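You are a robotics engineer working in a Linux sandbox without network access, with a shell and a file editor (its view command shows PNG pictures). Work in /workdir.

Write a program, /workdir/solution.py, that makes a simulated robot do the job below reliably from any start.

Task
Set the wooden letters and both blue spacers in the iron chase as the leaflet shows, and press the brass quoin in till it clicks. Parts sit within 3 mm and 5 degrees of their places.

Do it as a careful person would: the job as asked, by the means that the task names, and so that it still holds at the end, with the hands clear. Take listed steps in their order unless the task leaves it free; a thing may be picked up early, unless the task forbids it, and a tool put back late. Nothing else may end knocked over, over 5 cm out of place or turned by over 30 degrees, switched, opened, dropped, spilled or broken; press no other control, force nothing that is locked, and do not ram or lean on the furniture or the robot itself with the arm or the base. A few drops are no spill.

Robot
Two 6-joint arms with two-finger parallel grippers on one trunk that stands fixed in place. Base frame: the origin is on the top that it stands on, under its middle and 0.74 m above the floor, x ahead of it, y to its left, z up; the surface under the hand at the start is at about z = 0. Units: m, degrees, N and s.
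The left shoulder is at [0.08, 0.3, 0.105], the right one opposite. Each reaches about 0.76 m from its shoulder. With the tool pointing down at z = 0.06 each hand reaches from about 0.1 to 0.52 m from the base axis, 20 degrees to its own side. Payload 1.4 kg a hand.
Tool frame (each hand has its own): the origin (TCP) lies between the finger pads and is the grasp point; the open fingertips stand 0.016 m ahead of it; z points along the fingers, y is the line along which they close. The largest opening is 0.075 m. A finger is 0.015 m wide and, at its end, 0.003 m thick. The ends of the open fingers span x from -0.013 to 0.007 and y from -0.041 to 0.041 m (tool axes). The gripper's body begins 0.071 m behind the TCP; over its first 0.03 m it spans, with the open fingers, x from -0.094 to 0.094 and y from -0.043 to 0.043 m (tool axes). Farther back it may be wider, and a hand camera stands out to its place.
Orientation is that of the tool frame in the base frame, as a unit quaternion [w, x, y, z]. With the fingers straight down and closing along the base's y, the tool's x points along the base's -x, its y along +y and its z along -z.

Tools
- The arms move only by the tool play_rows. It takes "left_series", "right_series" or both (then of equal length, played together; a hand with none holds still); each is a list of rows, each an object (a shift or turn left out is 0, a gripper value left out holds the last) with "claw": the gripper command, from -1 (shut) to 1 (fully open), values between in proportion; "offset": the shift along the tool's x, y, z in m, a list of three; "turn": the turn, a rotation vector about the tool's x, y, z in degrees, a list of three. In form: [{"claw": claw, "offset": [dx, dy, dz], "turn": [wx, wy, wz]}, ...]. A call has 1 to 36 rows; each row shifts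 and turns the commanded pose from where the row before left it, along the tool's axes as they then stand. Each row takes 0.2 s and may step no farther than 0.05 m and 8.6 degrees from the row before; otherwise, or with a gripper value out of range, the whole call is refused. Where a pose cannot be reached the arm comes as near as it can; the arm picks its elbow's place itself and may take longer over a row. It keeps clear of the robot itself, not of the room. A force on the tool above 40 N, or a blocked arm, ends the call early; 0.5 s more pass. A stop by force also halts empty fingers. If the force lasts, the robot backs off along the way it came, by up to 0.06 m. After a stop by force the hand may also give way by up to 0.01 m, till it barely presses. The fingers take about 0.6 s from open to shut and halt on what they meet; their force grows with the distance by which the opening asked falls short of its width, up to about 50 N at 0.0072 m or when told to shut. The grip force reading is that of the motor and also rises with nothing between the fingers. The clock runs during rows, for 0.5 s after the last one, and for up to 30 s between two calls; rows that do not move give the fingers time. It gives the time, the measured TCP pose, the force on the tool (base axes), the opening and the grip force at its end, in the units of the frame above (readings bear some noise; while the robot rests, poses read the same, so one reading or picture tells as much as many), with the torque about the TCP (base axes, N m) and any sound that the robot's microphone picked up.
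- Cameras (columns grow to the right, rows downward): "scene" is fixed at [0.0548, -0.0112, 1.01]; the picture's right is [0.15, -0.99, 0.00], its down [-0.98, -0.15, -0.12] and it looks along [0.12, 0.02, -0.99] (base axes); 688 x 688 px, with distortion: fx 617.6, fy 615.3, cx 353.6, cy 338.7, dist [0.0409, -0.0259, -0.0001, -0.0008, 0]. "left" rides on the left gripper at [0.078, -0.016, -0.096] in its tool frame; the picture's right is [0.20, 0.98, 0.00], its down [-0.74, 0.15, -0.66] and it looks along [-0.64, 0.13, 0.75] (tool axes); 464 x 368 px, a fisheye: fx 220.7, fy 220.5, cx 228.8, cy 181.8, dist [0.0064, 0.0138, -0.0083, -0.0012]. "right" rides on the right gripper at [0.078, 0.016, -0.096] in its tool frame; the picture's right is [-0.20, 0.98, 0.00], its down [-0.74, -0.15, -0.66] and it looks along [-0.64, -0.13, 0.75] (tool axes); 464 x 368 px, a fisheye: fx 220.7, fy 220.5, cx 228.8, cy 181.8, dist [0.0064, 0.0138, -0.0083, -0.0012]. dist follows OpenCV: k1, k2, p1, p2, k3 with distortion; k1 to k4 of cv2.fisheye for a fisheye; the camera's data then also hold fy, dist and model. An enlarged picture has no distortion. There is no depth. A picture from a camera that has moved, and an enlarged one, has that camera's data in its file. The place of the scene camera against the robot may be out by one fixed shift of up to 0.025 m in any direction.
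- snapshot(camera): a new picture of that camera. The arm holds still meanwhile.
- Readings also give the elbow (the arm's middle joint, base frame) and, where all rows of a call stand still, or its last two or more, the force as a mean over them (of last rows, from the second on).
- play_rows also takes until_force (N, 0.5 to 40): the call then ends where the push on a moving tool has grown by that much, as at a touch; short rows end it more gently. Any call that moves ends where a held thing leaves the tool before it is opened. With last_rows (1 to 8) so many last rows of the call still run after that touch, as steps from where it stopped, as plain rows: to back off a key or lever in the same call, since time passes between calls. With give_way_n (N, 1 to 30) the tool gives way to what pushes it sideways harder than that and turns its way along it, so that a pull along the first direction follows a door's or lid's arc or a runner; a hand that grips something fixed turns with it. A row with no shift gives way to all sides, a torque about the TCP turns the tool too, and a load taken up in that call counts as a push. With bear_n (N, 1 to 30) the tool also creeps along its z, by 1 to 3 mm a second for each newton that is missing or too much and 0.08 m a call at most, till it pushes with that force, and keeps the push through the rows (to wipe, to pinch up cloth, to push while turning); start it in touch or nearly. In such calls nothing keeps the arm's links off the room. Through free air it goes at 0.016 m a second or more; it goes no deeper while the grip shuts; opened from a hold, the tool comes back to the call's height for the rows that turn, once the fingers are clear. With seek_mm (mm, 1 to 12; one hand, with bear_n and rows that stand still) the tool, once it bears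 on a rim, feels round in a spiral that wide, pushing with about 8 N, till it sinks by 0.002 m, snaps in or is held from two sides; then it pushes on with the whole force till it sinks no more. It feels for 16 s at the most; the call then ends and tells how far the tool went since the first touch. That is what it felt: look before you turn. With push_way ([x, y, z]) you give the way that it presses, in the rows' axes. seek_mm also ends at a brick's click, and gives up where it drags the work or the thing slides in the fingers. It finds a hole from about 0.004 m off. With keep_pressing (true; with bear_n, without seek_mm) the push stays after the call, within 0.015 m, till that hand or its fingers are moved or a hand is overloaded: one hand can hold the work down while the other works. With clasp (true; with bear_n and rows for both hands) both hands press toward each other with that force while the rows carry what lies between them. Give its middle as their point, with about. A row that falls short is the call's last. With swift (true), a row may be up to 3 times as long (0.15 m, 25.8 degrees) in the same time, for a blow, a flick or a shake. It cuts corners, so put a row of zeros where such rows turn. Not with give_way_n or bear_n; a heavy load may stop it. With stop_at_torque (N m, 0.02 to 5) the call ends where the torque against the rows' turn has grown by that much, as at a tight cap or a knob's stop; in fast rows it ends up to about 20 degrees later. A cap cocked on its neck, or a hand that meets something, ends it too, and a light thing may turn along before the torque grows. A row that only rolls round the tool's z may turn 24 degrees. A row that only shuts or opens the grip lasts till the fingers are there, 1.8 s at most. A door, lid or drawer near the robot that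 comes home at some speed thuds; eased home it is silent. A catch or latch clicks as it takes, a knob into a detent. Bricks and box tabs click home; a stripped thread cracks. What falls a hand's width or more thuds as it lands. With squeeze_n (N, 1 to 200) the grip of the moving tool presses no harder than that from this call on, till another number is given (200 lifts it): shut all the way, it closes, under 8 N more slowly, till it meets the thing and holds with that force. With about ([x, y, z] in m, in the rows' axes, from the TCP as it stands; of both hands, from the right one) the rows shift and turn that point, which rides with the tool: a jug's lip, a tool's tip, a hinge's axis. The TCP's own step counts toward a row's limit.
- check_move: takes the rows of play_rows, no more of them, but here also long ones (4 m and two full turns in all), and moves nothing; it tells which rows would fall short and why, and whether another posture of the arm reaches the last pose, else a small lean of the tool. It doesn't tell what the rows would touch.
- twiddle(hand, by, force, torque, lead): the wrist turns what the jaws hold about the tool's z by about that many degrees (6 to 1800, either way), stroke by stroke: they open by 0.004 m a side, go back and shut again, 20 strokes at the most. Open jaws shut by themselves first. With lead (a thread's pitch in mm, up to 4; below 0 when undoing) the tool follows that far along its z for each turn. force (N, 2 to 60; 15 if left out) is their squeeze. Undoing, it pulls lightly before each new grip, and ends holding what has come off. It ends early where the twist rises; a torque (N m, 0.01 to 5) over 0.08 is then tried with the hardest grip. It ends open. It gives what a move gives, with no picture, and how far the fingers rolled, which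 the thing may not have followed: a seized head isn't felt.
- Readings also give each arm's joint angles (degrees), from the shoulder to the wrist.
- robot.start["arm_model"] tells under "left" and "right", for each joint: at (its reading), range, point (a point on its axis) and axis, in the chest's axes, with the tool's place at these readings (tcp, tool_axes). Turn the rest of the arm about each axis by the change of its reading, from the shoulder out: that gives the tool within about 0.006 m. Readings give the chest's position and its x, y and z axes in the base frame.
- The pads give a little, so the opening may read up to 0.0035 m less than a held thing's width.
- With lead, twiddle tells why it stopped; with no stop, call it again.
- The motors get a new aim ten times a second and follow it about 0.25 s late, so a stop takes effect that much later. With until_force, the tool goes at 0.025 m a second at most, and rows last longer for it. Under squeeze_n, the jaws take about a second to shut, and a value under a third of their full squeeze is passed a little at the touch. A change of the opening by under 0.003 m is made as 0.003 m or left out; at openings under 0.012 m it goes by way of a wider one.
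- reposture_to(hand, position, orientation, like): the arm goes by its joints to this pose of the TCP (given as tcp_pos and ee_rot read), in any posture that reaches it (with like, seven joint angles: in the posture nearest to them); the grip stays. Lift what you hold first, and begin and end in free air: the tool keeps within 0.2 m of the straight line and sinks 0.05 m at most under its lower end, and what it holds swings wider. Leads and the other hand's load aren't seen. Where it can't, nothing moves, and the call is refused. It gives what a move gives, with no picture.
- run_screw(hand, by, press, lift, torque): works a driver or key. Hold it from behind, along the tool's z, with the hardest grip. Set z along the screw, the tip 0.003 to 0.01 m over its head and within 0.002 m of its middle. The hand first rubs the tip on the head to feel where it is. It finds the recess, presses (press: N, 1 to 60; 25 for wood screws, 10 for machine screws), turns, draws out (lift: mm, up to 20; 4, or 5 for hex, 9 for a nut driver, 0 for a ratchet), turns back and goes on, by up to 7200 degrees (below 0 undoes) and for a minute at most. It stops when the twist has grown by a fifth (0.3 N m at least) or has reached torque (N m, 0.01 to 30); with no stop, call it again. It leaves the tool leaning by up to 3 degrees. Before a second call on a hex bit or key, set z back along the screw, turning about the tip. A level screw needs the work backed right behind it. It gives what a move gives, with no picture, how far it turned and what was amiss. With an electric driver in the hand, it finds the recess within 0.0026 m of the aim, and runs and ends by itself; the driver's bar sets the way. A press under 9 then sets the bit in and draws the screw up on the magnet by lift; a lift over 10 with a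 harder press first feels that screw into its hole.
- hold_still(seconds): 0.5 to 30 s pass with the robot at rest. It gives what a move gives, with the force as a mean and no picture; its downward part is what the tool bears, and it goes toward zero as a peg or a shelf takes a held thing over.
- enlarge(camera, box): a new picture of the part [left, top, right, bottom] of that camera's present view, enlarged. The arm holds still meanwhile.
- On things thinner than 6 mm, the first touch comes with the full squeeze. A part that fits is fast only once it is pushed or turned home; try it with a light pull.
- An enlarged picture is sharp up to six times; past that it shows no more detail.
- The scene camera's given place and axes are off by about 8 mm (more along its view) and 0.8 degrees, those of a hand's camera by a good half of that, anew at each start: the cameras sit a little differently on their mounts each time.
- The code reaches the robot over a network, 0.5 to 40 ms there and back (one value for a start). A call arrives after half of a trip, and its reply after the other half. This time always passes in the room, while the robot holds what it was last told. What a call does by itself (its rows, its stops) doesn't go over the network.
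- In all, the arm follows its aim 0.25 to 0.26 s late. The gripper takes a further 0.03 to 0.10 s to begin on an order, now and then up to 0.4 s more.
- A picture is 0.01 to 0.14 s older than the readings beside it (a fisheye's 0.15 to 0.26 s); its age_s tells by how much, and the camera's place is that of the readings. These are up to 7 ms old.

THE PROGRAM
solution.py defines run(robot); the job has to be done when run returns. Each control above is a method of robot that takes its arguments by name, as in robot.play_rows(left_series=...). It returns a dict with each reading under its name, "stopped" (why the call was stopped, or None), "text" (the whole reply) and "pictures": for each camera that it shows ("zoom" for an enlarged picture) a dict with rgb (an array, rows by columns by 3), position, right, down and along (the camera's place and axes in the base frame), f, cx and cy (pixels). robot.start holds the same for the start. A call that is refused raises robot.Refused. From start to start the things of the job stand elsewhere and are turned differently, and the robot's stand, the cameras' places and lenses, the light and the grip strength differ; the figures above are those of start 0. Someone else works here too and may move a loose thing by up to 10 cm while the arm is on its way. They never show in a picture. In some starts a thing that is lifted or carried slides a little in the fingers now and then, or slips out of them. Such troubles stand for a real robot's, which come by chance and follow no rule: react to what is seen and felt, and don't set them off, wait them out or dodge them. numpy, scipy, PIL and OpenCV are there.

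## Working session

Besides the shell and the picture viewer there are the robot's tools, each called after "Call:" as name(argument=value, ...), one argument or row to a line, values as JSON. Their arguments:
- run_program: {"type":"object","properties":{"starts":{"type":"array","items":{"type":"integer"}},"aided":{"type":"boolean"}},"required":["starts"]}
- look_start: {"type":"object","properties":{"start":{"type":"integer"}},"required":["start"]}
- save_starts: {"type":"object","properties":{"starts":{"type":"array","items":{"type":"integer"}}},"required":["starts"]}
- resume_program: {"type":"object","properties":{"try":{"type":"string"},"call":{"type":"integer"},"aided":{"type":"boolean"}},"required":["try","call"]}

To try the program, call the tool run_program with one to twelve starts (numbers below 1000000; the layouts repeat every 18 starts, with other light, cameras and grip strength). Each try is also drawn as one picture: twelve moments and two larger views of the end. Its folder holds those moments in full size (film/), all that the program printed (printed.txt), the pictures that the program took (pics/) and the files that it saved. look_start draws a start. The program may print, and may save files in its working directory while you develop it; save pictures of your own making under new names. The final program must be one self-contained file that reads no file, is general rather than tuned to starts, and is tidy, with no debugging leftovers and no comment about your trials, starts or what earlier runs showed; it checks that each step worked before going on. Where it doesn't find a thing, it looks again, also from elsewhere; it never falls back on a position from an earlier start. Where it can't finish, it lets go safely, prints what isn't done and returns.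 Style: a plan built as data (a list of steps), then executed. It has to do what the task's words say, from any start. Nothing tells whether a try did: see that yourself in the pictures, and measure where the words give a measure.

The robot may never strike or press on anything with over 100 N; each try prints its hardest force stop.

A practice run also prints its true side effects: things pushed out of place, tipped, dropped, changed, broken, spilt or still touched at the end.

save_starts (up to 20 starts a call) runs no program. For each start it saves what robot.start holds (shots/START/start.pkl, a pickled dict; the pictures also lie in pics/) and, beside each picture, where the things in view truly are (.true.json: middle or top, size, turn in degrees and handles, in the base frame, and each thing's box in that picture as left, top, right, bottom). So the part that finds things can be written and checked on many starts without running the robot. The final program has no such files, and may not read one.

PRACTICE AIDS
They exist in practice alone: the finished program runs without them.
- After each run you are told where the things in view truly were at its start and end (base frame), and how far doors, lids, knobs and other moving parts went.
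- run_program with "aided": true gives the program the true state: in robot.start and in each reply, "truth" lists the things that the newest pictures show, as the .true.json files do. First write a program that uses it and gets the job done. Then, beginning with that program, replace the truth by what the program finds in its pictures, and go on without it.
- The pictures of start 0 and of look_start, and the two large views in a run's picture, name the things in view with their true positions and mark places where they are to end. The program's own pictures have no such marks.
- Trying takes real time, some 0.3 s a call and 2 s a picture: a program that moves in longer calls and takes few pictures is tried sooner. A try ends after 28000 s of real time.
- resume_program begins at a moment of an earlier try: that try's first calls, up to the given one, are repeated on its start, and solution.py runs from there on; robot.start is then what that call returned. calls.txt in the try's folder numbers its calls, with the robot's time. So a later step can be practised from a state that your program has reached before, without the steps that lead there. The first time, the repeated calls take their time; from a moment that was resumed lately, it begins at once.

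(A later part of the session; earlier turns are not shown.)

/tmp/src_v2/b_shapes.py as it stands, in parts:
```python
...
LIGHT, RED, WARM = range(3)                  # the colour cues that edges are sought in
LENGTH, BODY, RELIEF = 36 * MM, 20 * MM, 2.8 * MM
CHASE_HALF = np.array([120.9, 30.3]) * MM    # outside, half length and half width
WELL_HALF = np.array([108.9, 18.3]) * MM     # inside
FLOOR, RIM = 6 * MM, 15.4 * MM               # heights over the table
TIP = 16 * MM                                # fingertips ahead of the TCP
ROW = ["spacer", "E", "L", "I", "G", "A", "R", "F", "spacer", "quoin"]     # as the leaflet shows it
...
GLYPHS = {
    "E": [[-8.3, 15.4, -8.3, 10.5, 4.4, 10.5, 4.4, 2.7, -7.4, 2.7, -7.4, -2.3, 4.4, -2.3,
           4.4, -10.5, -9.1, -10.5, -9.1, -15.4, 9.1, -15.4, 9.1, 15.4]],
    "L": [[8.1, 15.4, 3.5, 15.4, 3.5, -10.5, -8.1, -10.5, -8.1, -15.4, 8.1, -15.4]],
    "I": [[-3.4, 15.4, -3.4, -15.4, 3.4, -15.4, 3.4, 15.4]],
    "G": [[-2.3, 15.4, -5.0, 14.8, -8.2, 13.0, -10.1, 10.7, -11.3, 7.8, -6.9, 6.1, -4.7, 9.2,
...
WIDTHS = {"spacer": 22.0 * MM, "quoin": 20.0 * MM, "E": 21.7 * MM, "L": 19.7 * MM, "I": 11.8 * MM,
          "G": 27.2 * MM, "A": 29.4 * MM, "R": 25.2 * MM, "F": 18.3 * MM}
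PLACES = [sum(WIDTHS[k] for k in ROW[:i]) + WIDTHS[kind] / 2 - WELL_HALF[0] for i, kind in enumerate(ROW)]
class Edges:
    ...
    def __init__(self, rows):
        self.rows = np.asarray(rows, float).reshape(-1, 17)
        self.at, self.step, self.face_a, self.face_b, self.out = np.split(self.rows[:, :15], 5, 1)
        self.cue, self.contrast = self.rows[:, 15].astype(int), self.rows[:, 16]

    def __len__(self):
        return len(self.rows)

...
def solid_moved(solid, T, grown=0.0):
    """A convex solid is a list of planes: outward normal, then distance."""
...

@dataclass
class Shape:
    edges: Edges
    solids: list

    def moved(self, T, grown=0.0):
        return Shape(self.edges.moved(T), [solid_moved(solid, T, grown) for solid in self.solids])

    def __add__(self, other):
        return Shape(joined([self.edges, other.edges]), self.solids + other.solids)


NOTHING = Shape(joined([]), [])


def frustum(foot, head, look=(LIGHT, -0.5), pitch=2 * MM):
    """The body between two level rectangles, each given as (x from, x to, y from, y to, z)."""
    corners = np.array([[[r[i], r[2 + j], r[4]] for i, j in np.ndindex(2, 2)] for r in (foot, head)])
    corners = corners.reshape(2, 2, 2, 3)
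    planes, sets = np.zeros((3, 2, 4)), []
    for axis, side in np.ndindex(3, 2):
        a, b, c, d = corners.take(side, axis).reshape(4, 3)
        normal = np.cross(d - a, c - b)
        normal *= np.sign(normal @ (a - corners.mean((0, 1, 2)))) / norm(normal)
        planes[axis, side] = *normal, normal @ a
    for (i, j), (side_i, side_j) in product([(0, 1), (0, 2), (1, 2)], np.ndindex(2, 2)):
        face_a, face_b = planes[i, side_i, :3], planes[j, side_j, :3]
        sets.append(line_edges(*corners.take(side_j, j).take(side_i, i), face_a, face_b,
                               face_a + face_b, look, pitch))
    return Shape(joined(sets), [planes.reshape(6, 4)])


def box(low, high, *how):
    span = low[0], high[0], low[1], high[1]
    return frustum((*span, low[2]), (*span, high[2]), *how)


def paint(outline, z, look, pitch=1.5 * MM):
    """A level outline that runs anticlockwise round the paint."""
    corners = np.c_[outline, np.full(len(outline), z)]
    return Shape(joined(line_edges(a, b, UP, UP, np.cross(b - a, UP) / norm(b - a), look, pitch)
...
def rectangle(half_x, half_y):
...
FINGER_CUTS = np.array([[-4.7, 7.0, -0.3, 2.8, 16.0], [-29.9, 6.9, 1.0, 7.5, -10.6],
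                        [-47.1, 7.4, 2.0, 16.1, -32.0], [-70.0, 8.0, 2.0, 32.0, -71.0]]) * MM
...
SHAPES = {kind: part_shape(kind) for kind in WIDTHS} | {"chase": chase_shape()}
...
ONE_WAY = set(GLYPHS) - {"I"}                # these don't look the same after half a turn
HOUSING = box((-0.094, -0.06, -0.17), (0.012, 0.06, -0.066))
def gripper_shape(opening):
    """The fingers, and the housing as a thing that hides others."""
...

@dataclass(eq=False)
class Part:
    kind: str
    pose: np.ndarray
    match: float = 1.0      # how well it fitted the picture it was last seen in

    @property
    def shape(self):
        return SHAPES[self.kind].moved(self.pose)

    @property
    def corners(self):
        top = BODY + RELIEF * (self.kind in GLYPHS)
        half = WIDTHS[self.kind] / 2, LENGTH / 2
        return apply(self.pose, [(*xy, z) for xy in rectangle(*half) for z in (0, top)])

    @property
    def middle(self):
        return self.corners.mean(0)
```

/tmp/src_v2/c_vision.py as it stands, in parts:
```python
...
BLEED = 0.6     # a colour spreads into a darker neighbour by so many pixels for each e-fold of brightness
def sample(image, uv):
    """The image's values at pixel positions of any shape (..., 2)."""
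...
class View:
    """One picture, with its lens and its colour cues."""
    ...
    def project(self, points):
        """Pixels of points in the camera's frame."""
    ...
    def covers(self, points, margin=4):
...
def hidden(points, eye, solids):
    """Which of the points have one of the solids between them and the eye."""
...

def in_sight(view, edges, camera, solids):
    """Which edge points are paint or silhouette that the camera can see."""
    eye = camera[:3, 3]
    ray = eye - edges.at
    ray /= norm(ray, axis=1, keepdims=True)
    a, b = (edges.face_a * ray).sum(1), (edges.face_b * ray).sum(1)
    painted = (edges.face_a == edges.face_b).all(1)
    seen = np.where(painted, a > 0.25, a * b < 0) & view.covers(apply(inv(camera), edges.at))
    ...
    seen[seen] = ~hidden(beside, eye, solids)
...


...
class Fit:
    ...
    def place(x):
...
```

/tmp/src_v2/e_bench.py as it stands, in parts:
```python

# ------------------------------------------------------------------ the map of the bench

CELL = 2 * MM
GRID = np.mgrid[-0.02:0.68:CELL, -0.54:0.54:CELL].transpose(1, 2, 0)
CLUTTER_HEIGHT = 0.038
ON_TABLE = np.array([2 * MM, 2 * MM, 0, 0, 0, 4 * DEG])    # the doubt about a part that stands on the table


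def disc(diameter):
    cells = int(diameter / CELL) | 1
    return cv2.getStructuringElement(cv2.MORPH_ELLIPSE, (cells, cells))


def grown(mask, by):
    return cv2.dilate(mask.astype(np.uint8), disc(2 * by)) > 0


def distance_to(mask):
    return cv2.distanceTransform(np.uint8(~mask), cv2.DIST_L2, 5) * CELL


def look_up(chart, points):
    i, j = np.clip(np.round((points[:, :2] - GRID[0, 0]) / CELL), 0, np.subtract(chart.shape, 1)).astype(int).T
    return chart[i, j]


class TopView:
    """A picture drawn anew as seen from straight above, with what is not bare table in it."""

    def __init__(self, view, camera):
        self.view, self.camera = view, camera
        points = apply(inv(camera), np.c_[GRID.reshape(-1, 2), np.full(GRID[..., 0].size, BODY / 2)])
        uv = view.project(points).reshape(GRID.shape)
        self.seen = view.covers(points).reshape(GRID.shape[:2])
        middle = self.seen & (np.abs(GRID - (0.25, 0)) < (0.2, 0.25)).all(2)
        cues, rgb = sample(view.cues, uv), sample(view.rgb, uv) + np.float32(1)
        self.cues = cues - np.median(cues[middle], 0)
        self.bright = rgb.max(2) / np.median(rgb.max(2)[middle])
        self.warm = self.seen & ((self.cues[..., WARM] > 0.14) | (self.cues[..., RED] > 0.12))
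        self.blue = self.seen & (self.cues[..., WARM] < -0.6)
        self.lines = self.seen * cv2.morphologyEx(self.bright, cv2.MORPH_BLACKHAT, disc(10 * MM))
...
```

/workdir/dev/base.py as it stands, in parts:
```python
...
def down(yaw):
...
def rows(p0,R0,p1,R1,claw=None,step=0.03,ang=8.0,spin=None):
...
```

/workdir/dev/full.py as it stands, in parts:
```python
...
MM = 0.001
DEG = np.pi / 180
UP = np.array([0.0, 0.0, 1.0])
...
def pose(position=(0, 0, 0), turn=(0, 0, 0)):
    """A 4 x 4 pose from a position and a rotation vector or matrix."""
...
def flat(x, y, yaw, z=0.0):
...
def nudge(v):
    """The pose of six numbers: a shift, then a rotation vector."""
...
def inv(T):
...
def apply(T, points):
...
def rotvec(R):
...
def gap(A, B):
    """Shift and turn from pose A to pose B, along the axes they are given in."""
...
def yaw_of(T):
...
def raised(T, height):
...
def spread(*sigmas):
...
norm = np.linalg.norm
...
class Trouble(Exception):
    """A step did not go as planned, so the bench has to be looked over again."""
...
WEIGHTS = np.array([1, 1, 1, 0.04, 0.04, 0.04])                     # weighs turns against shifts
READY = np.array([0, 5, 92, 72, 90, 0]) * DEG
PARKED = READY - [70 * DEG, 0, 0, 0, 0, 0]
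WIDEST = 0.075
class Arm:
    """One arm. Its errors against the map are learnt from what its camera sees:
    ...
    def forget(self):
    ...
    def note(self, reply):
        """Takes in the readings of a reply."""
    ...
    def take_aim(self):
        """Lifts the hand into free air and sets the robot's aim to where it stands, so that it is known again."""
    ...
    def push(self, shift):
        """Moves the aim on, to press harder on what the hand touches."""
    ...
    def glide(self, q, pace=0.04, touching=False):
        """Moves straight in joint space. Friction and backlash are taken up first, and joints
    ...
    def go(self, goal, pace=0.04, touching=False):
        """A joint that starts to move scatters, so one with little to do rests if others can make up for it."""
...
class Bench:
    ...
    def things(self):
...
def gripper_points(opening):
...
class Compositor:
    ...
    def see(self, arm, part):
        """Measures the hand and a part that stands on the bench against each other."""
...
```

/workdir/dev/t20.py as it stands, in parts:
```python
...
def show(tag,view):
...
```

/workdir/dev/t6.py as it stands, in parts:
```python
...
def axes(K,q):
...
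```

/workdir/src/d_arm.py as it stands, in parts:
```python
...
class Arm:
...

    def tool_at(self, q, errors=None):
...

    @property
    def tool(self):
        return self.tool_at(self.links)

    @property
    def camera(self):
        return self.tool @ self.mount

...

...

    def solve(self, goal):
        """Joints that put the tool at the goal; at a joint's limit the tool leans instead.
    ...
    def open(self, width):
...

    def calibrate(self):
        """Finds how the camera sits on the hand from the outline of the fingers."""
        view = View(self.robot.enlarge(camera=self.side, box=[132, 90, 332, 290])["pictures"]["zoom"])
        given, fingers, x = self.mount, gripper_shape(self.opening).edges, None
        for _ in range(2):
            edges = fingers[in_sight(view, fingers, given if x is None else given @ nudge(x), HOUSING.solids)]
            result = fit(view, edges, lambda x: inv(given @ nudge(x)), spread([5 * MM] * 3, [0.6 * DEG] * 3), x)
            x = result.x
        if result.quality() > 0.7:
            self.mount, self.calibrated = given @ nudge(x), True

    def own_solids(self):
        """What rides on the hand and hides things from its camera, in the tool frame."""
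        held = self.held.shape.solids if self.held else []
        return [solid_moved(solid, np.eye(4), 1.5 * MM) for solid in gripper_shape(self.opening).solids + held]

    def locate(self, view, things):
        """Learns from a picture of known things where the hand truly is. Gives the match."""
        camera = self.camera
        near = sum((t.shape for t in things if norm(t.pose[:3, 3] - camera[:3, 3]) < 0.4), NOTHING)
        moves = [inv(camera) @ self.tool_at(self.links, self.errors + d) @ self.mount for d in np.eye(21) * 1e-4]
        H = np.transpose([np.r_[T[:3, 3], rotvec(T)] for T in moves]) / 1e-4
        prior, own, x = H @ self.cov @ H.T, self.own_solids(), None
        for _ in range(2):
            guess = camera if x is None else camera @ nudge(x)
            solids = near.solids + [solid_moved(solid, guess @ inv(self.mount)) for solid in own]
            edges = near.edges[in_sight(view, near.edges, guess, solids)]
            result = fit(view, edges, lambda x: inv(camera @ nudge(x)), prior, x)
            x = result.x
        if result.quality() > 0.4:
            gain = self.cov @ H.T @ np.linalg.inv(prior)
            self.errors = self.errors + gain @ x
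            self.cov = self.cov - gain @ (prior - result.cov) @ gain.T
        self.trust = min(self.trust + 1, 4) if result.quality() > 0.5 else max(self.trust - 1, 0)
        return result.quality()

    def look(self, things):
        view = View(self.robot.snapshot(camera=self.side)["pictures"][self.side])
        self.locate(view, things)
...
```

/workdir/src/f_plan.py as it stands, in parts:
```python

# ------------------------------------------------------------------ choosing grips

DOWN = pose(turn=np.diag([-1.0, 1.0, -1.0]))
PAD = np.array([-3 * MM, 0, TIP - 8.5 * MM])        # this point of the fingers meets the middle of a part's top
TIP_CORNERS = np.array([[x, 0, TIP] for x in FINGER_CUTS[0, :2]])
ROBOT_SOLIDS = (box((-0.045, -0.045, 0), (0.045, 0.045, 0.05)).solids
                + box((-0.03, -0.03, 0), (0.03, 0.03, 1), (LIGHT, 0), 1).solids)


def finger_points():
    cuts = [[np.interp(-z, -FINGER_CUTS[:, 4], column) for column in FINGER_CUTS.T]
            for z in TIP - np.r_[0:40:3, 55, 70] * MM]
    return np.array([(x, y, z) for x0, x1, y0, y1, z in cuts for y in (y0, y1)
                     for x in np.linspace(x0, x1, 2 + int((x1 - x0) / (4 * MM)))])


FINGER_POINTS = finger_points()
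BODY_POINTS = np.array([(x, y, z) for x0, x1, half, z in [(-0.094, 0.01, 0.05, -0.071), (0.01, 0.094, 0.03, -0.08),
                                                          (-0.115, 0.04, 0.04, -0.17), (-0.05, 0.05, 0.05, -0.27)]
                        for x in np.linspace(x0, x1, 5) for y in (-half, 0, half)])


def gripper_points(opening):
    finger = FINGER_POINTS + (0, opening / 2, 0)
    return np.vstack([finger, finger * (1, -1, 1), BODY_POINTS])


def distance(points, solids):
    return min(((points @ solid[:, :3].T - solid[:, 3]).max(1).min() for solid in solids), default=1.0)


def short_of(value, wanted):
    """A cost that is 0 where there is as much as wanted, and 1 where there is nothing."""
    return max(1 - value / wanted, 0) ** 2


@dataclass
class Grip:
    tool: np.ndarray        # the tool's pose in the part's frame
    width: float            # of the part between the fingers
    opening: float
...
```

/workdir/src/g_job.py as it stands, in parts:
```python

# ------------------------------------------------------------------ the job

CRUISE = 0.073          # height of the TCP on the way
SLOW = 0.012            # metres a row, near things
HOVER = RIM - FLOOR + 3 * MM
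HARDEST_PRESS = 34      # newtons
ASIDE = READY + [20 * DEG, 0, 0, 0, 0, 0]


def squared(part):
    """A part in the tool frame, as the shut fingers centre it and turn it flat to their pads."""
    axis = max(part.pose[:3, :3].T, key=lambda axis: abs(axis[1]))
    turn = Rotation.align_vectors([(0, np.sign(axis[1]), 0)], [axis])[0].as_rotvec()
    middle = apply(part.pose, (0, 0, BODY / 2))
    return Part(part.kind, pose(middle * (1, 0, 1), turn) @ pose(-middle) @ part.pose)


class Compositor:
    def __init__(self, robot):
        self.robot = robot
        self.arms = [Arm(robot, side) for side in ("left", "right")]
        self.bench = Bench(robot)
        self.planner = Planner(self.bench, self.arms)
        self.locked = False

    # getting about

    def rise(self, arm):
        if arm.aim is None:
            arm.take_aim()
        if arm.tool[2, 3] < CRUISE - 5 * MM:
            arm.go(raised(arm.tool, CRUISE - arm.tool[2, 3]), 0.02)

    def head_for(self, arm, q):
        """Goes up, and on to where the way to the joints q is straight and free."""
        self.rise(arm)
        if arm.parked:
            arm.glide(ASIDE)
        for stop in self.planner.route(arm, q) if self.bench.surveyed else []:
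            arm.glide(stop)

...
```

```bash
cd /workdir && python3 - <<'E'
s=open('src/c_vision.py').read()
head=s[:s.index('def in_sight(')]
tail='''@dataclass
class Shot:
    """A picture, the pose of its camera, and the solids that may hide things from it."""
    view: View
    camera: np.ndarray
    solids: tuple = ()

    def behind(self, things):
        return replace(self, solids=(*self.solids, *(solid for thing in things for solid in thing.shape.solids)))

    def pixels(self, points):
        return self.view.project(apply(inv(self.camera), points))

    def shows(self, shape):
        """Which of the shape's edge points are paint or silhouette that the camera can see."""
        edges, eye = shape.edges, self.camera[:3, 3]
        ray = eye - edges.at
        ray /= norm(ray, axis=1, keepdims=True)
        a, b = (edges.face_a * ray).sum(1), (edges.face_b * ray).sum(1)
        seen = np.where(edges.painted, a > 0.25, a * b < 0) & self.view.covers(apply(inv(self.camera), edges.at))
        beside = edges.at[seen] + edges.out[seen] * 0.7 * MM + ray[seen] * MM
        seen[seen] = ~hidden(beside, eye, [*shape.solids, *self.solids])
        return seen


@dataclass
class Sight:
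    """Edges that a picture should show. place(x) takes them into its camera's frame."""
    view: View
    edges: Edges
    place: callable

    def linearised(self, x):
        """Pixels of the edge points, their outward normals, weights and change with each number."""
        view, edges, T = self.view, self.edges, self.place(x)
        uv = view.project(apply(T, edges.at))
        along = view.project(apply(T, edges.at + edges.step)) - uv
        length = np.maximum(norm(along, axis=1), 1e-6)
        normal = along[:, ::-1] * [1, -1] / length[:, None]
        outward = view.project(apply(T, edges.at + edges.out * 1e-4)) - uv
        normal *= np.sign((normal * outward).sum(1))[:, None]
        change = np.stack([(view.project(apply(self.place(x + d), edges.at)) - uv) / 1e-5
                           for d in np.eye(len(x)) * 1e-5], 2)
        return uv, normal, np.minimum(length / 3, 1), change

    def doubt(self, x, cov):
        """By how many pixels the edges may be off."""
        _, normal, _, change = self.linearised(x)
        across = np.einsum("nu,nuk->nk", normal, change)
        return np.sqrt(np.einsum("nk,kl,nl->n", across, cov, across).mean())

    def scores(self, x, steps, blur):
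        """How well the edges lie on those of the blurred picture after each of many steps from x."""
        edges, (uv, normal, weight, change) = self.edges, self.linearised(x)
        slope, score = self.view.slope(int(np.clip(2 ** round(np.log2(blur)), 1, 8))), np.zeros(len(steps))
        for cue in np.unique(edges.cue):
            k = edges.cue == cue
            found = sample(slope[cue], uv[k] + np.moveaxis(change[k] @ steps.T, 2, 0))
            score += np.clip(-(found * normal[k]).sum(2) / edges.contrast[k], -0.2, 1) @ weight[k]
        return score / weight.sum()

    def measure(self, x, reach):
        """For each edge point: how many pixels off the picture has its edge, how clear that is,
        the point's weight, and how it moves across its edge with each number."""
        edges, (uv, normal, weight, change) = self.edges, self.linearised(x)
        each, offsets = np.arange(len(edges)), np.arange(-2 * reach - 2, 2 * reach + 2.5) / 2
        profiles = sample(self.view.cues, uv[:, None] + normal[:, None] * offsets[:, None])
        profile, light = profiles[each, :, edges.cue], profiles[..., LIGHT]
        step = (profile[:, :-4] - profile[:, 4:]) * 1.5 / edges.contrast[:, None]
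        offsets = offsets[2:-2]
        peak = (step[:, 1:-1] >= step[:, :-2]) & (step[:, 1:-1] > step[:, 2:])
        appeal = peak * np.clip(step[:, 1:-1], 0, 2) * np.exp(-(offsets[1:-1] / reach) ** 2)
        k = appeal.argmax(1) + 1
        before, top, after = step[each, k - 1], step[each, k], step[each, k + 1]
        found = offsets[k] + np.clip(0.25 * (after - before) / np.maximum(2 * top - before - after, 1e-6), -1, 1)
        found -= BLEED * np.log(light[each, k - 1] / light[each, k + 5]) * (edges.cue != LIGHT)
        strength = np.clip((top - 0.25) / 0.5, 0, 1) * (appeal.max(1) > 0)
        return found, strength, weight, np.einsum("nu,nuk->nk", normal, change)


@dataclass
class Fit:
    x: np.ndarray
    cov: np.ndarray
    match: float = 0.0      # the share of the edges that lie on edges of the pictures
    paint: float = 0.0      # above 0 where paint shows as it should, below 0 where it is missing


def search(sights, cov, count=1500):
    """Finds the edges from far off: ever tighter random guesses on ever sharper pictures."""
    rng = np.random.default_rng(0)
    sights = [replace(sight, edges=sight.edges[rng.permutation(len(sight.edges))[:220]]) for sight in sights]
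    x, scatter, information = np.zeros(len(cov)), cov * 1.5, np.linalg.inv(cov)
    for _ in range(9):
        doubts = [sight.doubt(x, scatter) for sight in sights]
        if max(doubts) < 1.2:
            break
        steps = rng.multivariate_normal(x * 0, scatter, count, check_valid="ignore")
        steps[0] = 0
        guesses = x + steps
        score = np.mean([sight.scores(x, steps, doubt / 3) for sight, doubt in zip(sights, doubts)], 0)
        score -= 0.004 * np.einsum("gk,kl,gl->g", guesses, information, guesses)
        best = guesses[np.argsort(-score)[:count // 50]]
        x = best[0]
        scatter = (best - x).T @ (best - x) / len(best) * 0.7 + 0.03 * scatter
    return x


def refine(sights, cov, x):
    """Draws the edges onto the nearest ones in the pictures, paying no heed to stray points."""
    prior = np.linalg.inv(cov)
    for reach in 6, 4, 3, 2, 1.5, 1.5:
        found, strength, weight, across = map(np.concatenate, zip(*(sight.measure(x, reach) for sight in sights)))
        dx = x * 0
        for _ in range(4):
            weighted = across.T * (weight * strength / (1 + ((found - across @ dx) / (0.5 * reach)) ** 2) ** 2)
            information = weighted @ across + prior
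            dx = np.linalg.solve(information, weighted @ found - prior @ x)
        x = x + dx
    match = strength * (np.abs(found - across @ dx) < 1)
    painted = weight * np.concatenate([sight.edges.painted for sight in sights])
    return Fit(x, np.linalg.inv(information), match @ weight / weight.sum(),
               (match - 0.5) @ painted / (painted.sum() + 3))


def fit(sights_at, cov):
    """Fits numbers x, whose prior is (0, cov), to pictures. sights_at(x) tells what these should show."""
    result = Fit(np.zeros(len(cov)), cov)
    for rough in True, False:
        sights = [sight for sight in sights_at(result.x) if len(sight.edges) >= 8]
        if not sights:
            return Fit(result.x * 0, cov)
        result = refine(sights, cov, search(sights, cov) if rough else result.x)
    return result


def fit_part(part, sigmas, *shots):
    """The part with its shift and turn fitted, along the axes it is given in."""
    shape, centre = SHAPES[part.kind], pose(part.centre)
    free = np.diag(sigmas)[:, np.nonzero(sigmas)[0]]

    def placed(camera, x):
        return inv(camera) @ centre @ nudge(free @ x) @ inv(centre) @ part.pose

    def sights_at(x):
        moved = shape.moved(placed(np.eye(4), x))
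        return [Sight(shot.view, shape.edges[shot.shows(moved)], partial(placed, shot.camera)) for shot in shots]

    result = fit(sights_at, np.eye(free.shape[1]))
    return Part(part.kind, placed(np.eye(4), result.x), result.match, result.paint)


def sweep(shot, part, radius):
    """Tries a part at every yaw near its place. Gives the best score and the part as it then lies."""
    shape, centre, best = SHAPES[part.kind], pose(part.centre), (-1.0, None)
    shifts = np.mgrid[-radius:radius + 1e-6:1.5 * MM, -radius:radius + 1e-6:1.5 * MM].reshape(2, -1).T
    blur = shot.view.f[0] * MM / norm(shot.camera[:3, 3] - part.centre)
    for yaw in np.arange(0, 360 if part.kind in ONE_WAY and part.upright else 180, 7.5) * DEG:
        T = centre @ flat(0, 0, yaw) @ inv(centre) @ part.pose
        edges = shape.edges[shot.shows(shape.moved(T))]
        if len(edges) > 20:
            sight = Sight(shot.view, edges, lambda x: inv(shot.camera) @ pose((*x, 0)) @ T)
            score = sight.scores(np.zeros(2), shifts, blur)
            if score.max() > best[0]:
                best = score.max(), Part(part.kind, pose((*shifts[score.argmax()], 0)) @ T)
    return best
'''
open('src/c_vision.py','w').write(head+tail)

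def sub(f,a,b):
    s=open(f).read(); assert s.count(a)==1,(f,a,s.count(a)); open(f,'w').write(s.replace(a,b))
b='src/b_shapes.py'
sub(b,'''self.rows[:, 16]

''','''self.rows[:, 16]
        self.painted = (self.face_a == self.face_b).all(1)

''')
s=open(b).read()
s=s[:s.index('@dataclass(eq=False)')]+'''@dataclass(eq=False)
class Part:
    kind: str
    pose: np.ndarray
    match: float = 1.0      # how well its edges and its paint fitted the pictures it was last seen in
    paint: float = 0.0

    @property
    def shape(self):
        return SHAPES[self.kind].moved(self.pose)

    @property
    def size(self):
        return np.array([WIDTHS[self.kind], LENGTH, BODY])

    @property
    def centre(self):
        return apply(self.pose, (0, 0, BODY / 2))

    @property
    def corners(self):
        top = BODY + RELIEF * (self.kind in GLYPHS)
        return apply(self.pose, [(*xy, z) for xy in rectangle(*self.size[:2] / 2) for z in (0, top)])

    @property
    def upright(self):
        return self.pose[2, 2] > 0.99

    def turned(self, turn):
        """The part turned about its centre by a rotation vector along its own axes."""
        centre = pose((0, 0, BODY / 2))
        return Part(self.kind, self.pose @ centre @ pose(turn=turn) @ inv(centre))

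    def set_on(self, x, y, z=0.0):
        """The part with its centre over a place and its lowest corner at that height."""
        shift = np.r_[(x, y) - self.centre[:2], z - self.corners[:, 2].min()]
        return Part(self.kind, pose(shift) @ self.pose)
'''
open(b,'w').write(s)

d='src/d_arm.py'
s=open(d).read()
s=s[:s.index('    def calibrate(self):')]+'''    def calibrate(self):
        """Finds how the camera sits on the hand from the outline of the fingers."""
        view = View(self.robot.enlarge(camera=self.side, box=[132, 90, 332, 290])["pictures"]["zoom"])
        given, fingers = self.mount, Shape(gripper_shape(self.opening).edges, HOUSING.solids)

        def sights_at(x):
            seen = Shot(view, given @ nudge(x)).shows(fingers)
            return [Sight(view, fingers.edges[seen], lambda x: inv(given @ nudge(x)))]

        result = fit(sights_at, spread([5 * MM] * 3, [0.6 * DEG] * 3))
        if result.match > 0.7:
            self.mount, self.calibrated = given @ nudge(result.x), True

    def shot(self, view, camera):
        """A picture from the hand, in which the fingers and what they hold hide things."""
        own = gripper_shape(self.opening) + (self.held.shape if self.held else NOTHING)
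        return Shot(view, camera, [solid_moved(solid, camera @ inv(self.mount), 1.5 * MM) for solid in own.solids])

    def look(self, things):
        """Takes a picture, and learns from the known things in it where the hand truly is."""
        view, camera = View(self.robot.snapshot(camera=self.side)["pictures"][self.side]), self.camera
        near = sum((t.shape for t in things if norm(t.pose[:3, 3] - camera[:3, 3]) < 0.4), NOTHING)
        moves = [inv(camera) @ self.tool_at(self.links, self.errors + d) @ self.mount for d in np.eye(21) * 1e-4]
        H = np.transpose([np.r_[T[:3, 3], rotvec(T)] for T in moves]) / 1e-4
        prior = H @ self.cov @ H.T

        def sights_at(x):
            seen = self.shot(view, camera @ nudge(x)).shows(near)
            return [Sight(view, near.edges[seen], lambda x: inv(camera @ nudge(x)))]

        result = fit(sights_at, prior)
        if result.match > 0.4:
            gain = self.cov @ H.T @ np.linalg.inv(prior)
            self.errors = self.errors + gain @ result.x
            self.cov = self.cov - gain @ (prior - result.cov) @ gain.T
        self.trust = min(self.trust + 1, 4) if result.match > 0.5 else max(self.trust - 1, 0)
        return self.shot(view, self.camera)
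'''
open(d,'w').write(s)
sub(d,'''    def solve(self, goal):''','''    @property
    def outline(self):
        """Points on the hand and on what it holds, in the tool frame."""
        return np.vstack([gripper_points(self.opening)] + ([self.held.corners] if self.held else []))

    def solve(self, goal):''')
E
```

```text
(no output)
```

```bash
cd /workdir && python3 - <<'E'
def sub(f,a,b):
    s=open(f).read(); assert s.count(a)==1,(f,a,s.count(a)); open(f,'w').write(s.replace(a,b))
b='src/b_shapes.py'
sub(b,'''@dataclass(eq=False)
''','''def finger_points():
    cuts = [[np.interp(-z, -FINGER_CUTS[:, 4], column) for column in FINGER_CUTS.T]
            for z in TIP - np.r_[0:40:3, 55, 70] * MM]
    return np.array([(x, y, z) for x0, x1, y0, y1, z in cuts for y in (y0, y1)
                     for x in np.linspace(x0, x1, 2 + int((x1 - x0) / (4 * MM)))])


FINGER_POINTS = finger_points()
BODY_CUTS = [(-0.094, 0.01, 0.05, -0.071), (0.01, 0.094, 0.03, -0.08),      # x from, x to, half width, z
             (-0.115, 0.04, 0.04, -0.17), (-0.05, 0.05, 0.05, -0.27)]
BODY_POINTS = np.array([(x, y, z) for x0, x1, half, z in BODY_CUTS
                        for x in np.linspace(x0, x1, 7) for y in np.linspace(-half, half, 7)])


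def gripper_points(opening):
    """Points all over the gripper, to check what it would touch."""
    finger = FINGER_POINTS + (0, opening / 2, 0)
    return np.vstack([finger, finger * (1, -1, 1), BODY_POINTS])


@dataclass(eq=False)
''')
open(b,'a').write('''

def rests(kind):
    """The ways a part can lie: upright, on a side, on an end, on the other side and end, and face down."""
    turns = np.array([(0, 0, 0), (0, 90, 0), (90, 0, 0), (0, -90, 0), (-90, 0, 0), (180, 0, 0)]) * DEG
    return [Part(kind, np.eye(4)).turned(turn).set_on(0, 0) for turn in turns]
''')
open('src/e_bench.py','w').write('''

# ------------------------------------------------------------------ the map of the bench

CELL = 2 * MM
GRID = np.mgrid[-0.02:0.68:CELL, -0.54:0.54:CELL].transpose(1, 2, 0)
CLUTTER_HEIGHT = 0.038
ON_TABLE = np.array([2 * MM, 2 * MM, 0, 0, 0, 4 * DEG])                 # the doubt about a part's pose
FALLEN = np.array([3 * MM, 3 * MM, 7 * MM, 12 * DEG, 12 * DEG, 5 * DEG])


def disc(diameter):
    cells = int(diameter / CELL) | 1
    return cv2.getStructuringElement(cv2.MORPH_ELLIPSE, (cells, cells))


def grown(mask, by):
    return cv2.dilate(mask.astype(np.uint8), disc(2 * by)) > 0


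def distance_to(mask):
    return cv2.distanceTransform(np.uint8(~mask), cv2.DIST_L2, 5) * CELL


def look_up(chart, points):
    cells = np.clip(np.round((points[:, :2] - GRID[0, 0]) / CELL), 0, np.subtract(chart.shape, 1))
    return chart[tuple(cells.astype(int).T)]


class TopView:
    """A picture drawn anew as seen from straight above, with what is not bare table in it."""

    def __init__(self, shot):
        self.shot, view = shot, shot.view
        points = apply(inv(shot.camera), np.c_[GRID.reshape(-1, 2), np.full(GRID[..., 0].size, BODY / 2)])
        uv = view.project(points).reshape(GRID.shape)
        self.seen = view.covers(points).reshape(GRID.shape[:2])
        middle = self.seen & (np.abs(GRID - (0.25, 0)) < (0.2, 0.25)).all(2)
        cues, light = sample(view.cues, uv), sample(view.rgb, uv).max(2) + np.float32(1)
        self.cues, self.bright = cues - np.median(cues[middle], 0), light / np.median(light[middle])
        warmth = self.seen * self.cues[..., WARM]
        self.warm, self.blue = (warmth > 0.14) | self.seen & (self.cues[..., RED] > 0.12), warmth < -0.6
        self.lines = self.seen * cv2.morphologyEx(self.bright, cv2.MORPH_BLACKHAT, disc(10 * MM))
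        self.cluttered = (self.lines > 0.15) | self.warm | (warmth < -0.11) | self.seen & (self.bright < 0.62)

    def outline(self, corners):
        """The cells that a convex thing covers."""
        eye, mask = self.shot.camera[:3, 3], np.zeros(self.seen.shape, np.uint8)
        points = eye + (corners - eye) * (BODY / 2 - eye[2]) / (corners - eye)[:, 2:]
        cells = np.round((points[:, :2] - GRID[0, 0]) / CELL)[:, ::-1].astype(np.int32)
        return cv2.fillConvexPoly(mask, cv2.convexHull(cells), 1) > 0

    def covered(self, parts, margin):
        return grown(sum((self.outline(part.corners) for part in parts), np.zeros(self.seen.shape)) > 0, margin)

    def patches(self, skipped):
        """Patches in the colours of the parts, nearest first, each with the kinds it may be."""
        found = []
        for mask, kinds in (self.blue, ["spacer"]), (self.warm, ["quoin", *GLYPHS]):
            mask = cv2.morphologyEx(np.uint8(mask & ~skipped), cv2.MORPH_CLOSE, disc(10 * MM))
            count, labels = cv2.connectedComponents(cv2.morphologyEx(mask, cv2.MORPH_OPEN, disc(6 * MM)))
            found += [(GRID[labels == i], kinds) for i in range(1, count)]
        found = [(cells, kinds) for cells, kinds in found if 140e-6 < len(cells) * CELL ** 2 < 5000e-6]
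        return sorted(found, key=lambda patch: patch[0][:, 0].mean())

    def chases(self):
        """Patches that are long and dark with light table round them, fitted as the chase, best first."""
        dark = np.float32(np.clip(2.5 * (0.95 - self.bright), 0, 1) * self.seen)
        offsets = np.mgrid[-0.15:0.151:CELL, -0.15:0.151:CELL].transpose(1, 2, 0)
        yaws, scores, found = np.arange(-180, 0, 5) * DEG, [], []
        for yaw in yaws:
            beyond = (np.abs(offsets @ flat(0, 0, yaw)[:2, :2]) - CHASE_HALF).max(2)
            inside, ring = beyond < 0, (beyond > 2 * MM) & (beyond < 20 * MM)
            scores.append(cv2.filter2D(dark, -1, inside / inside.sum() - ring / ring.sum()).ravel())
        score, yaw, cells = np.max(scores, 0), yaws[np.argmax(scores, 0)], GRID.reshape(-1, 2)
        for _ in range(8):
            best = score.argmax()
            guess = Part("chase", flat(*cells[best], yaw[best]))
            found.append(fit_part(guess, [6 * MM, 6 * MM, 0, 0, 0, 3 * DEG], self.shot))
            score[norm(cells - cells[best], axis=1) < 0.08] = -1
        return sorted(found, key=lambda chase: -chase.match)


def identify(shot, cells, ways):
    """Fits parts that lie in these ways to a patch of table."""
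    radius = np.clip(np.ptp(cells, axis=0).max() / 2 - 16 * MM, 4.5 * MM, 30 * MM)
    return [fit_part(sweep(shot, way.set_on(*cells.mean(0)), radius), ON_TABLE, shot) for way in ways]


def rating(part):
    return part.match + part.paint + 0.1 * part.upright


class Bench:
    """What stands where. The map's frame is the base frame as the scene camera sees it."""

    def __init__(self, robot):
        self.robot = robot
        self.lift = 0.0         # how much higher the scene camera is than it says
        self.chase = None
        self.row = []           # the parts that have been set in the chase
        self.loose = []
        self.odd = []           # guesses at patches that need a closer look, each with its picture
        self.doubted = []       # places where a hand did not see the part that it came for
        self.foreign = np.ones(GRID.shape[:2], bool)    # cells of other things in the parts' colours
        self.top = self.to_clutter = self.to_leaflet = None

    @property
    def surveyed(self):
        return self.to_leaflet is not None

    @property
    def parts(self):
        return self.row + self.loose

    @property
    def things(self):
        return [self.chase, *self.parts]

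    def lacks(self, kind):
        return sum(part.kind == kind for part in self.parts) < ROW.count(kind)

    # the chase

    def along(self, T):
        """Where along the chase a pose lies."""
        return (inv(self.chase.pose) @ T)[0, 3]

    def row_end(self):
        return self.along(self.row[-1].pose) + WIDTHS[self.row[-1].kind] / 2 if self.row else -WELL_HALF[0]

    def seats(self, kind, x):
        """The poses that a part may have in the chase at x."""
        return [self.chase.pose @ flat(x, 0, turn, FLOOR) for turn in ([0] if kind in ONE_WAY else [0, np.pi])]

    def on_chase(self, part):
        return (np.abs(apply(inv(self.chase.pose), part.corners)[:, :2]) < CHASE_HALF).all(1).any()

    # pictures from above

    def overview(self):
        view = View(self.robot.snapshot(camera="scene")["pictures"]["scene"])
        self.top = TopView(Shot(view, raised(view.given, self.lift)))

    def zoom(self, points):
        """An enlarged scene picture round the points."""
        uv, size = self.top.shot.pixels(points), self.top.shot.view.size
        half = int(max(np.ptp(uv, axis=0).max() / 2 + 8, size.min() / 12 + 1))
        u, v = np.clip((uv.min(0) + uv.max(0)) / 2, half, size - half).astype(int).tolist()
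        reply = self.robot.enlarge(camera="scene", box=[u - half, v - half, u + half, v + half])
        view = View(reply["pictures"]["zoom"])
        return Shot(view, raised(view.given, self.lift))

    def find_chase(self):
        """Its known size also tells how high the scene camera is. Its front rail bears a label."""
        self.overview()
        for guess in self.top.chases()[:3]:
            shot = self.zoom(apply(guess.pose, np.c_[rectangle(0.15, 0.04), np.zeros(4)]))
            chase = fit_part(guess, [4 * MM, 4 * MM, 15 * MM, 0, 0, 2 * DEG], shot)
            if chase.match > 0.55:
                break
        else:
            raise Trouble("the chase was not found")
        label = np.mgrid[-0.015:0.015:0.5 * MM, 0.022:0.027:0.5 * MM, RIM:1].reshape(3, -1).T
        back, front = (sample(shot.view.cues, shot.pixels(apply(chase.pose, label * (1, side, 1))))[:, LIGHT].std()
                       for side in (1, -1))
        self.lift -= chase.pose[2, 3]
        self.chase = Part("chase", flat(*chase.pose[:2, 3], yaw_of(chase.pose) + np.pi * (back > 2 * front)))
        self.top = None

    def survey(self):
        """Looks the table over. Parts round which nothing has changed are taken to be where they were."""
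        before = self.top
        self.overview()
        top = self.top
        if before:
            changed = np.abs(cv2.GaussianBlur(top.cues - before.cues, (0, 0), 1)[..., RED:]).max(2) > 0.08
            self.loose = [part for part in self.loose if not (changed & top.outline(part.corners)).any()]
        self.check_row()
        self.scan(top, self.zoom)
        if not self.odd:
            self.take_in(top, self.zoom, ~self.foreign)
        if not self.surveyed:
            self.foreign = grown((top.warm | top.blue) & ~top.covered(self.parts, 10 * MM), 4 * MM)
        self.map_clutter()

    def check_row(self):
        """Measures the row anew. It ends before the first part that is not in its place."""
        if self.row:
            shot = self.zoom(np.vstack([part.corners for part in self.row]))
            seen = [fit_part(part, ON_TABLE, shot.behind(t for t in (self.chase, *self.row) if t is not part))
                    for part in self.row]
            self.row = []
            self.loose += [part for part in seen if part.match > 0.4 and part.paint >= 0]
        self.extend_row()

    def extend_row(self):
        """Parts that stand in the chase, next after the row and the right way round, belong to it."""
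        for part in sorted(self.loose, key=lambda part: self.along(part.pose)):
            x = self.along(part.pose)
            if [part.kind] == ROW[len(self.row):][:1] and x - WIDTHS[part.kind] / 2 < self.row_end() + 10 * MM:
                for seat in self.seats(part.kind, x):
                    if (np.abs(gap(seat, part.pose)) < [2 * MM, 2 * MM, 3 * MM, *[5 * DEG] * 3]).all():
                        self.loose.remove(part)
                        self.row.append(replace(part, pose=seat))

    # parts that are lacking

    def patches(self, top, skipped):
        """The patches that may be lacking parts."""
        for cells, kinds in top.patches(skipped | top.covered(self.parts, 2 * MM)):
            if kinds := list(filter(self.lacks, kinds)):
                yield cells, kinds, np.c_[cells.mean(0) + rectangle(0.035, 0.035), np.zeros(4)]

    def take_in(self, top, closer, skipped, fallen=False):
        """Takes in the parts that stand on the open table. closer(points) gives a picture round the points.
        A spacer has no paint to show that it stands, so where parts may have fallen it is tried lying too."""
        found = []
        for cells, kinds, around in self.patches(top, skipped):
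            ways = rests("spacer")[:3] if fallen and "spacer" in kinds else [rests(kind)[0] for kind in kinds]
            found += [part for part in identify(closer(around), cells, ways)
                      if part.paint >= 0 and not self.on_chase(part)
                      and all(norm(part.centre - place) > 10 * MM for place in self.doubted)]
            self.enter(found, 0.85)
        self.enter(found, 0.5)

    def enter(self, found, least):
        """Takes in the parts that match at least so well, best first, where no other one is."""
        for part in sorted(found, key=rating, reverse=True):
            apart = all(norm(part.centre - other.centre) > 12 * MM for other in self.parts)
            if part.match > least and apart and self.lacks(part.kind):
                self.loose.append(part)

    def scan(self, top, closer):
        """Takes in what has newly turned up in a picture, and notes as odd what one picture can't settle."""
        skipped = self.foreign | (self.surveyed and self.to_leaflet == 0)
        self.take_in(top, closer, skipped, fallen=True)
        self.odd = []
        for cells, kinds, around in self.patches(top, skipped):
            shot = closer(around).behind(self.things)
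            self.odd.append((shot, identify(shot, cells, [way for kind in kinds for way in rests(kind)[:3]])))

    def examine(self, guesses, shots):
        """Fits guesses, each every way round, to pictures from several sides, and takes in the best."""
        found = []
        for guess, turn in product(guesses, np.eye(4, 3, -1) * np.pi):
            if guess.kind != "spacer" or not turn.any():
                part = guess.turned(turn).set_on(*guess.centre[:2], FLOOR * self.on_chase(guess))
                found.append(fit_part(part, FALLEN, *shots))
        self.enter([max(found, key=rating)], 0.3)
        self.extend_row()

    # what is in the way

    def map_clutter(self):
        """Notes how far each cell is from things that are no part of the job, and from the leaflets."""
        top = self.top
        rest = ~top.covered(self.parts, 10 * MM) & ~grown(top.outline(self.chase.shape.edges.at), 12 * MM)
        self.to_clutter = distance_to(top.cluttered & rest)
        if not self.surveyed:
            ink = (top.lines > 0.08) & rest & (np.abs(GRID[..., 0] - self.chase.pose[0, 3] - 0.26) < 0.12)
            _, labels, boxes, _ = cv2.connectedComponentsWithStats(np.uint8(grown(ink, 6 * MM)))
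            leaflets = np.zeros(rest.shape, np.uint8)
            for label in 1 + np.flatnonzero(boxes[1:, 2:4].max(1) * CELL > 0.11):
                cv2.fillConvexPoly(leaflets, cv2.convexHull(cv2.findNonZero(np.uint8(ink & (labels == label)))), 1)
            self.to_leaflet = distance_to(np.cumsum(leaflets, 0) > 0)

    def leeway(self, points):
        """How far the points stay from clutter, and from the leaflets, which lean back by 30 degrees."""
        clutter = np.maximum(look_up(self.to_clutter, points) - 2 * MM, points[:, 2] - CLUTTER_HEIGHT)
        leaflet = look_up(self.to_leaflet, points - np.outer(points[:, 2], (0.58, 0, 0)))
        return clutter.min(), leaflet.min()
''')
c='src/c_vision.py'
sub(c,'''Gives the best score and the part as it then lies."""
    shape, centre, best = SHAPES[part.kind], pose(part.centre), (-1.0, None)''','''Gives it as it fits best."""
    shape, centre, best = SHAPES[part.kind], pose(part.centre), (-1.0, part)''')
sub(c,'''    return best
''','''    return best[1]
''')

open('src/f_plan.py','w').write('''

# ------------------------------------------------------------------ choosing grips

DOWN = pose(turn=np.diag([-1.0, 1.0, -1.0]))
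DEPTH = 8.5 * MM                                    # how far the fingers reach down a part's sides
PAD = np.array([-3 * MM, 0, TIP - DEPTH])           # this point of the fingers meets the middle of a part's top
TIP_CORNERS = np.array([[x, 0, TIP] for x in FINGER_CUTS[0, :2]])
ROBOT_SOLIDS = (box((-0.045, -0.045, 0), (0.045, 0.045, 0.05)).solids
                + box((-0.03, -0.03, 0), (0.03, 0.03, 1), (LIGHT, 0), 1).solids)
YAWS = np.arange(0, 360, 30) * DEG
ROLL_COST = 16                                      # of each quarter turn that a part is from upright
LEANING, ROLLING = (0, 12, -12, 24, -24), (45, -45)


def distance(points, solids):
    return min(((points @ solid[:, :3].T - solid[:, 3]).max(1).min() for solid in solids), default=1.0)


def short_of(value, wanted):
    """A cost that is 0 where there is as much as wanted, and 1 where there is nothing."""
    return max(1 - value / wanted, 0) ** 2


def rolls_left(rest):
    return round(1 - rest.pose[2, 2])


@dataclass
class Grip:
    tool: np.ndarray        # the tool's pose in the part's frame
    axis: int               # of the part, along which the fingers close
    width: float
    opening: float
    cost: float

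    def suits(self, rest):
        """Whether the hand stays over the table while the part lies so."""
        tool = rest.pose @ self.tool
        return tool[2, 2] < -0.7 and apply(tool, gripper_points(self.opening))[:, 2].min() > 2 * MM


def grips(rest, leans):
    """Grips from above on a part that lies so, plainest first. Those that lean far may go deeper too."""
    found, middle = [], rest.corners.mean(0)
    top = rest.centre[2] + np.abs(rest.pose[2, :3]) @ rest.size / 2
    axes, depths = np.flatnonzero(np.abs(rest.pose[2, :3]) < 0.5), (0, -3, 4) if leans == ROLLING else (0, -3)
    for axis, sign, lean, shift, deeper, spare in product(axes, (1, -1), leans, (0, 4, -4), depths, (6, 3)):
        across = sign * rest.pose[:3, axis]
        tool = flat(*middle[:2], np.arctan2(-across[0], across[1])) @ pose((shift * MM, 0, 0)) @ DOWN
        tool = tool @ pose(turn=(0, lean * DEG, 0)) @ pose(-PAD)
        tool = raised(tool, top - DEPTH - deeper * MM - apply(tool, TIP_CORNERS)[:, 2].min())
        width = np.ptp(rest.corners @ across)
        cost = (lean / 16) ** 2 + 0.2 * abs(shift) + 0.6 * max(-deeper, 0) + 0.2 * (6 - spare)
        found.append(Grip(inv(rest.pose) @ tool, axis, width, width + 2 * spare * MM, cost))
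    return sorted(found, key=lambda grip: grip.cost)


def seating_grips(kind):
    """In the chase the fingers close across the rails; in the quoin's tight place they must not stand out."""
    return [grip for grip in grips(rests(kind)[0], LEANING) if grip.axis == 1][:4 if kind == "quoin" else None]


def ways_on(rest):
    """How a part may lie after its next move, with the grips for that: rolled towards upright, or as it does."""
    rolling = grips(rest, ROLLING) if rolls_left(rest) else []
    ways = [(after, [grip for grip in rolling if grip.suits(after)])
            for after in rests(rest.kind) if rolls_left(after) == rolls_left(rest) - 1]
    return [way for way in ways if way[1]] + [(rest, grips(rest, LEANING))]


@dataclass
class Move:
    """One arm takes a part with a grip and sets it down at the goal."""
    cost: float
    arm: Arm = None
    part: Part = None
    grip: Grip = None
    goal: np.ndarray = None
    into_chase: bool = False


class Planner:
    def __init__(self, bench, arms):
        self.bench, self.arms = bench, arms
        self.failed = []        # (arm, tool pose) of what came to nothing

    # where a hand can be

    def clear_of_robot(self, arm, points):
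        """How far the hand's points stay from the robot's bases and post, and how far the arm does."""
        points = apply(inv(nudge(arm.errors[:6])), points)
        shoulder, reach = arm.points[0, :2], points[:, :2].mean(0) - arm.points[0, :2]
        past_post = norm(shoulder + reach * np.clip(-shoulder @ reach / (reach @ reach), 0, 1)) - 0.05
        bases = [solid for other in self.arms for solid in other.base_solids]
        return distance(points, ROBOT_SOLIDS + bases), past_post

    def strain(self, arm, tool, opening, part=None):
        """What it costs to have the hand there, for the part: infinite where it can't be, small with room."""
        points = apply(tool, gripper_points(opening))
        low = points[points[:, 2] < 0.06]
        near = [t for t in self.bench.parts if t is not part and (norm(low - t.centre, axis=1) < 0.035).any()]
        solids = [solid_moved(solid, t.pose) for t in (self.bench.chase, *near) for solid in SHAPES[t.kind].solids]
        room = min(distance(points, solids), points[:, 2].min())
        (clutter, leaflet), (own, past_post) = self.bench.leeway(points), self.clear_of_robot(arm, points)
        if min(room, leaflet, own, past_post) < 0.3 * MM:
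            return np.inf
        q, reached = arm.solve(tool)
        if not reached:
            return np.inf
        reach = norm(tool[:2, 3] - arm.points[0, :2])
        tried = sum(a is arm and norm(gap(T, tool) * WEIGHTS) < 0.018 for a, T in self.failed)
        return (4 * short_of(room, 4 * MM) + 3 * short_of(clutter, 10 * MM) + 8 * short_of(leaflet, 0.025)
                + 6 * short_of(own, 0.025) + 8 * short_of(past_post, 0.045) + 1.5 * tried
                + 3 * short_of(np.abs(q - arm.limits).min(), 6 * DEG)
                + 8 * short_of(reach - 0.12, 0.1) + 10 * short_of(q[2], 65 * DEG))

    def best_pose(self, tools, opening, part=None):
        """The arm and the one of these tool poses that cost least, near poses first; None if all are barred."""
        costs = [(self.strain(arm, tool, opening, part) + 4 * norm(tool[:2, 3] - arm.points[0, :2]), arm, tool)
                 for arm, tool in product(self.arms, tools)]
        cost, arm, tool = min(costs, key=lambda option: option[0])
        return (arm, tool) if cost < np.inf else None

    def route(self, arm, q):
        """Joints to pass on the way to q. The arm folds in at either end as far as it must to stay clear."""
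        outline = arm.outline

        def room(q):
            points = apply(arm.tool_at(q), outline)
            return np.r_[self.bench.leeway(points)[1], self.clear_of_robot(arm, points), points[:, 2].min() - 0.015]

        wanted, options = np.minimum(0.9 * np.minimum(room(arm.links), room(q)), 0.03), []
        for folds in product((0, 0.5, 1), repeat=2):
            stops = [end + fold * (READY - end) * [0, 1, 1, 1, 1, 0]
                     for end, fold in zip((arm.links, q), folds) if fold]
            path = [arm.links, *stops, q]
            least = np.min([room(q) for a, b in zip(path, path[1:]) for q in np.linspace(a, b, 14)], 0)
            options.append((np.maximum(wanted - least, 0) @ (3, 1, 1, 1) + 1e-4 * sum(folds), stops))
            if not options[-1][0]:
                break
        return min(options, key=lambda option: option[0])[1]

    # where a part can go

    def spots(self, part, count=14):
        """Free places on the table, as (cost, x, y): roomy, near the part and well apart."""
        bench, top = self.bench, self.bench.top
        taken = top.covered([other for other in bench.loose if other is not part], 0) | ~top.seen
        taken |= top.outline(bench.chase.shape.edges.at)
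        room = np.min([bench.to_clutter, bench.to_leaflet - 0.02, distance_to(taken)], 0)
        reach = np.max([norm(GRID - arm.points[0, :2], axis=2) for arm in self.arms], 0)
        cost = (3 * np.maximum(1 - room / 0.06, 0) + 2 * norm(GRID - part.centre[:2], axis=2)
                + 10 * np.maximum(reach - 0.42, 0))
        cost[(room < 0.03) | (GRID[..., 0] < 0.08) | (GRID[..., 0] > 0.42)] = np.inf
        spots = []
        while len(spots) < count and np.isfinite(cost.min()):
            xy = GRID.reshape(-1, 2)[cost.argmin()]
            spots.append((cost.min(), *xy))
            cost[norm(GRID - xy, axis=2) < 0.04] = np.inf
        return spots

    def stopovers(self, part, rest, seats):
        """Poses on the table, as (cost, pose), from which the part, lying so, can go on:
        to one of the seats if it stands upright, and else a roll further."""
        ways = []
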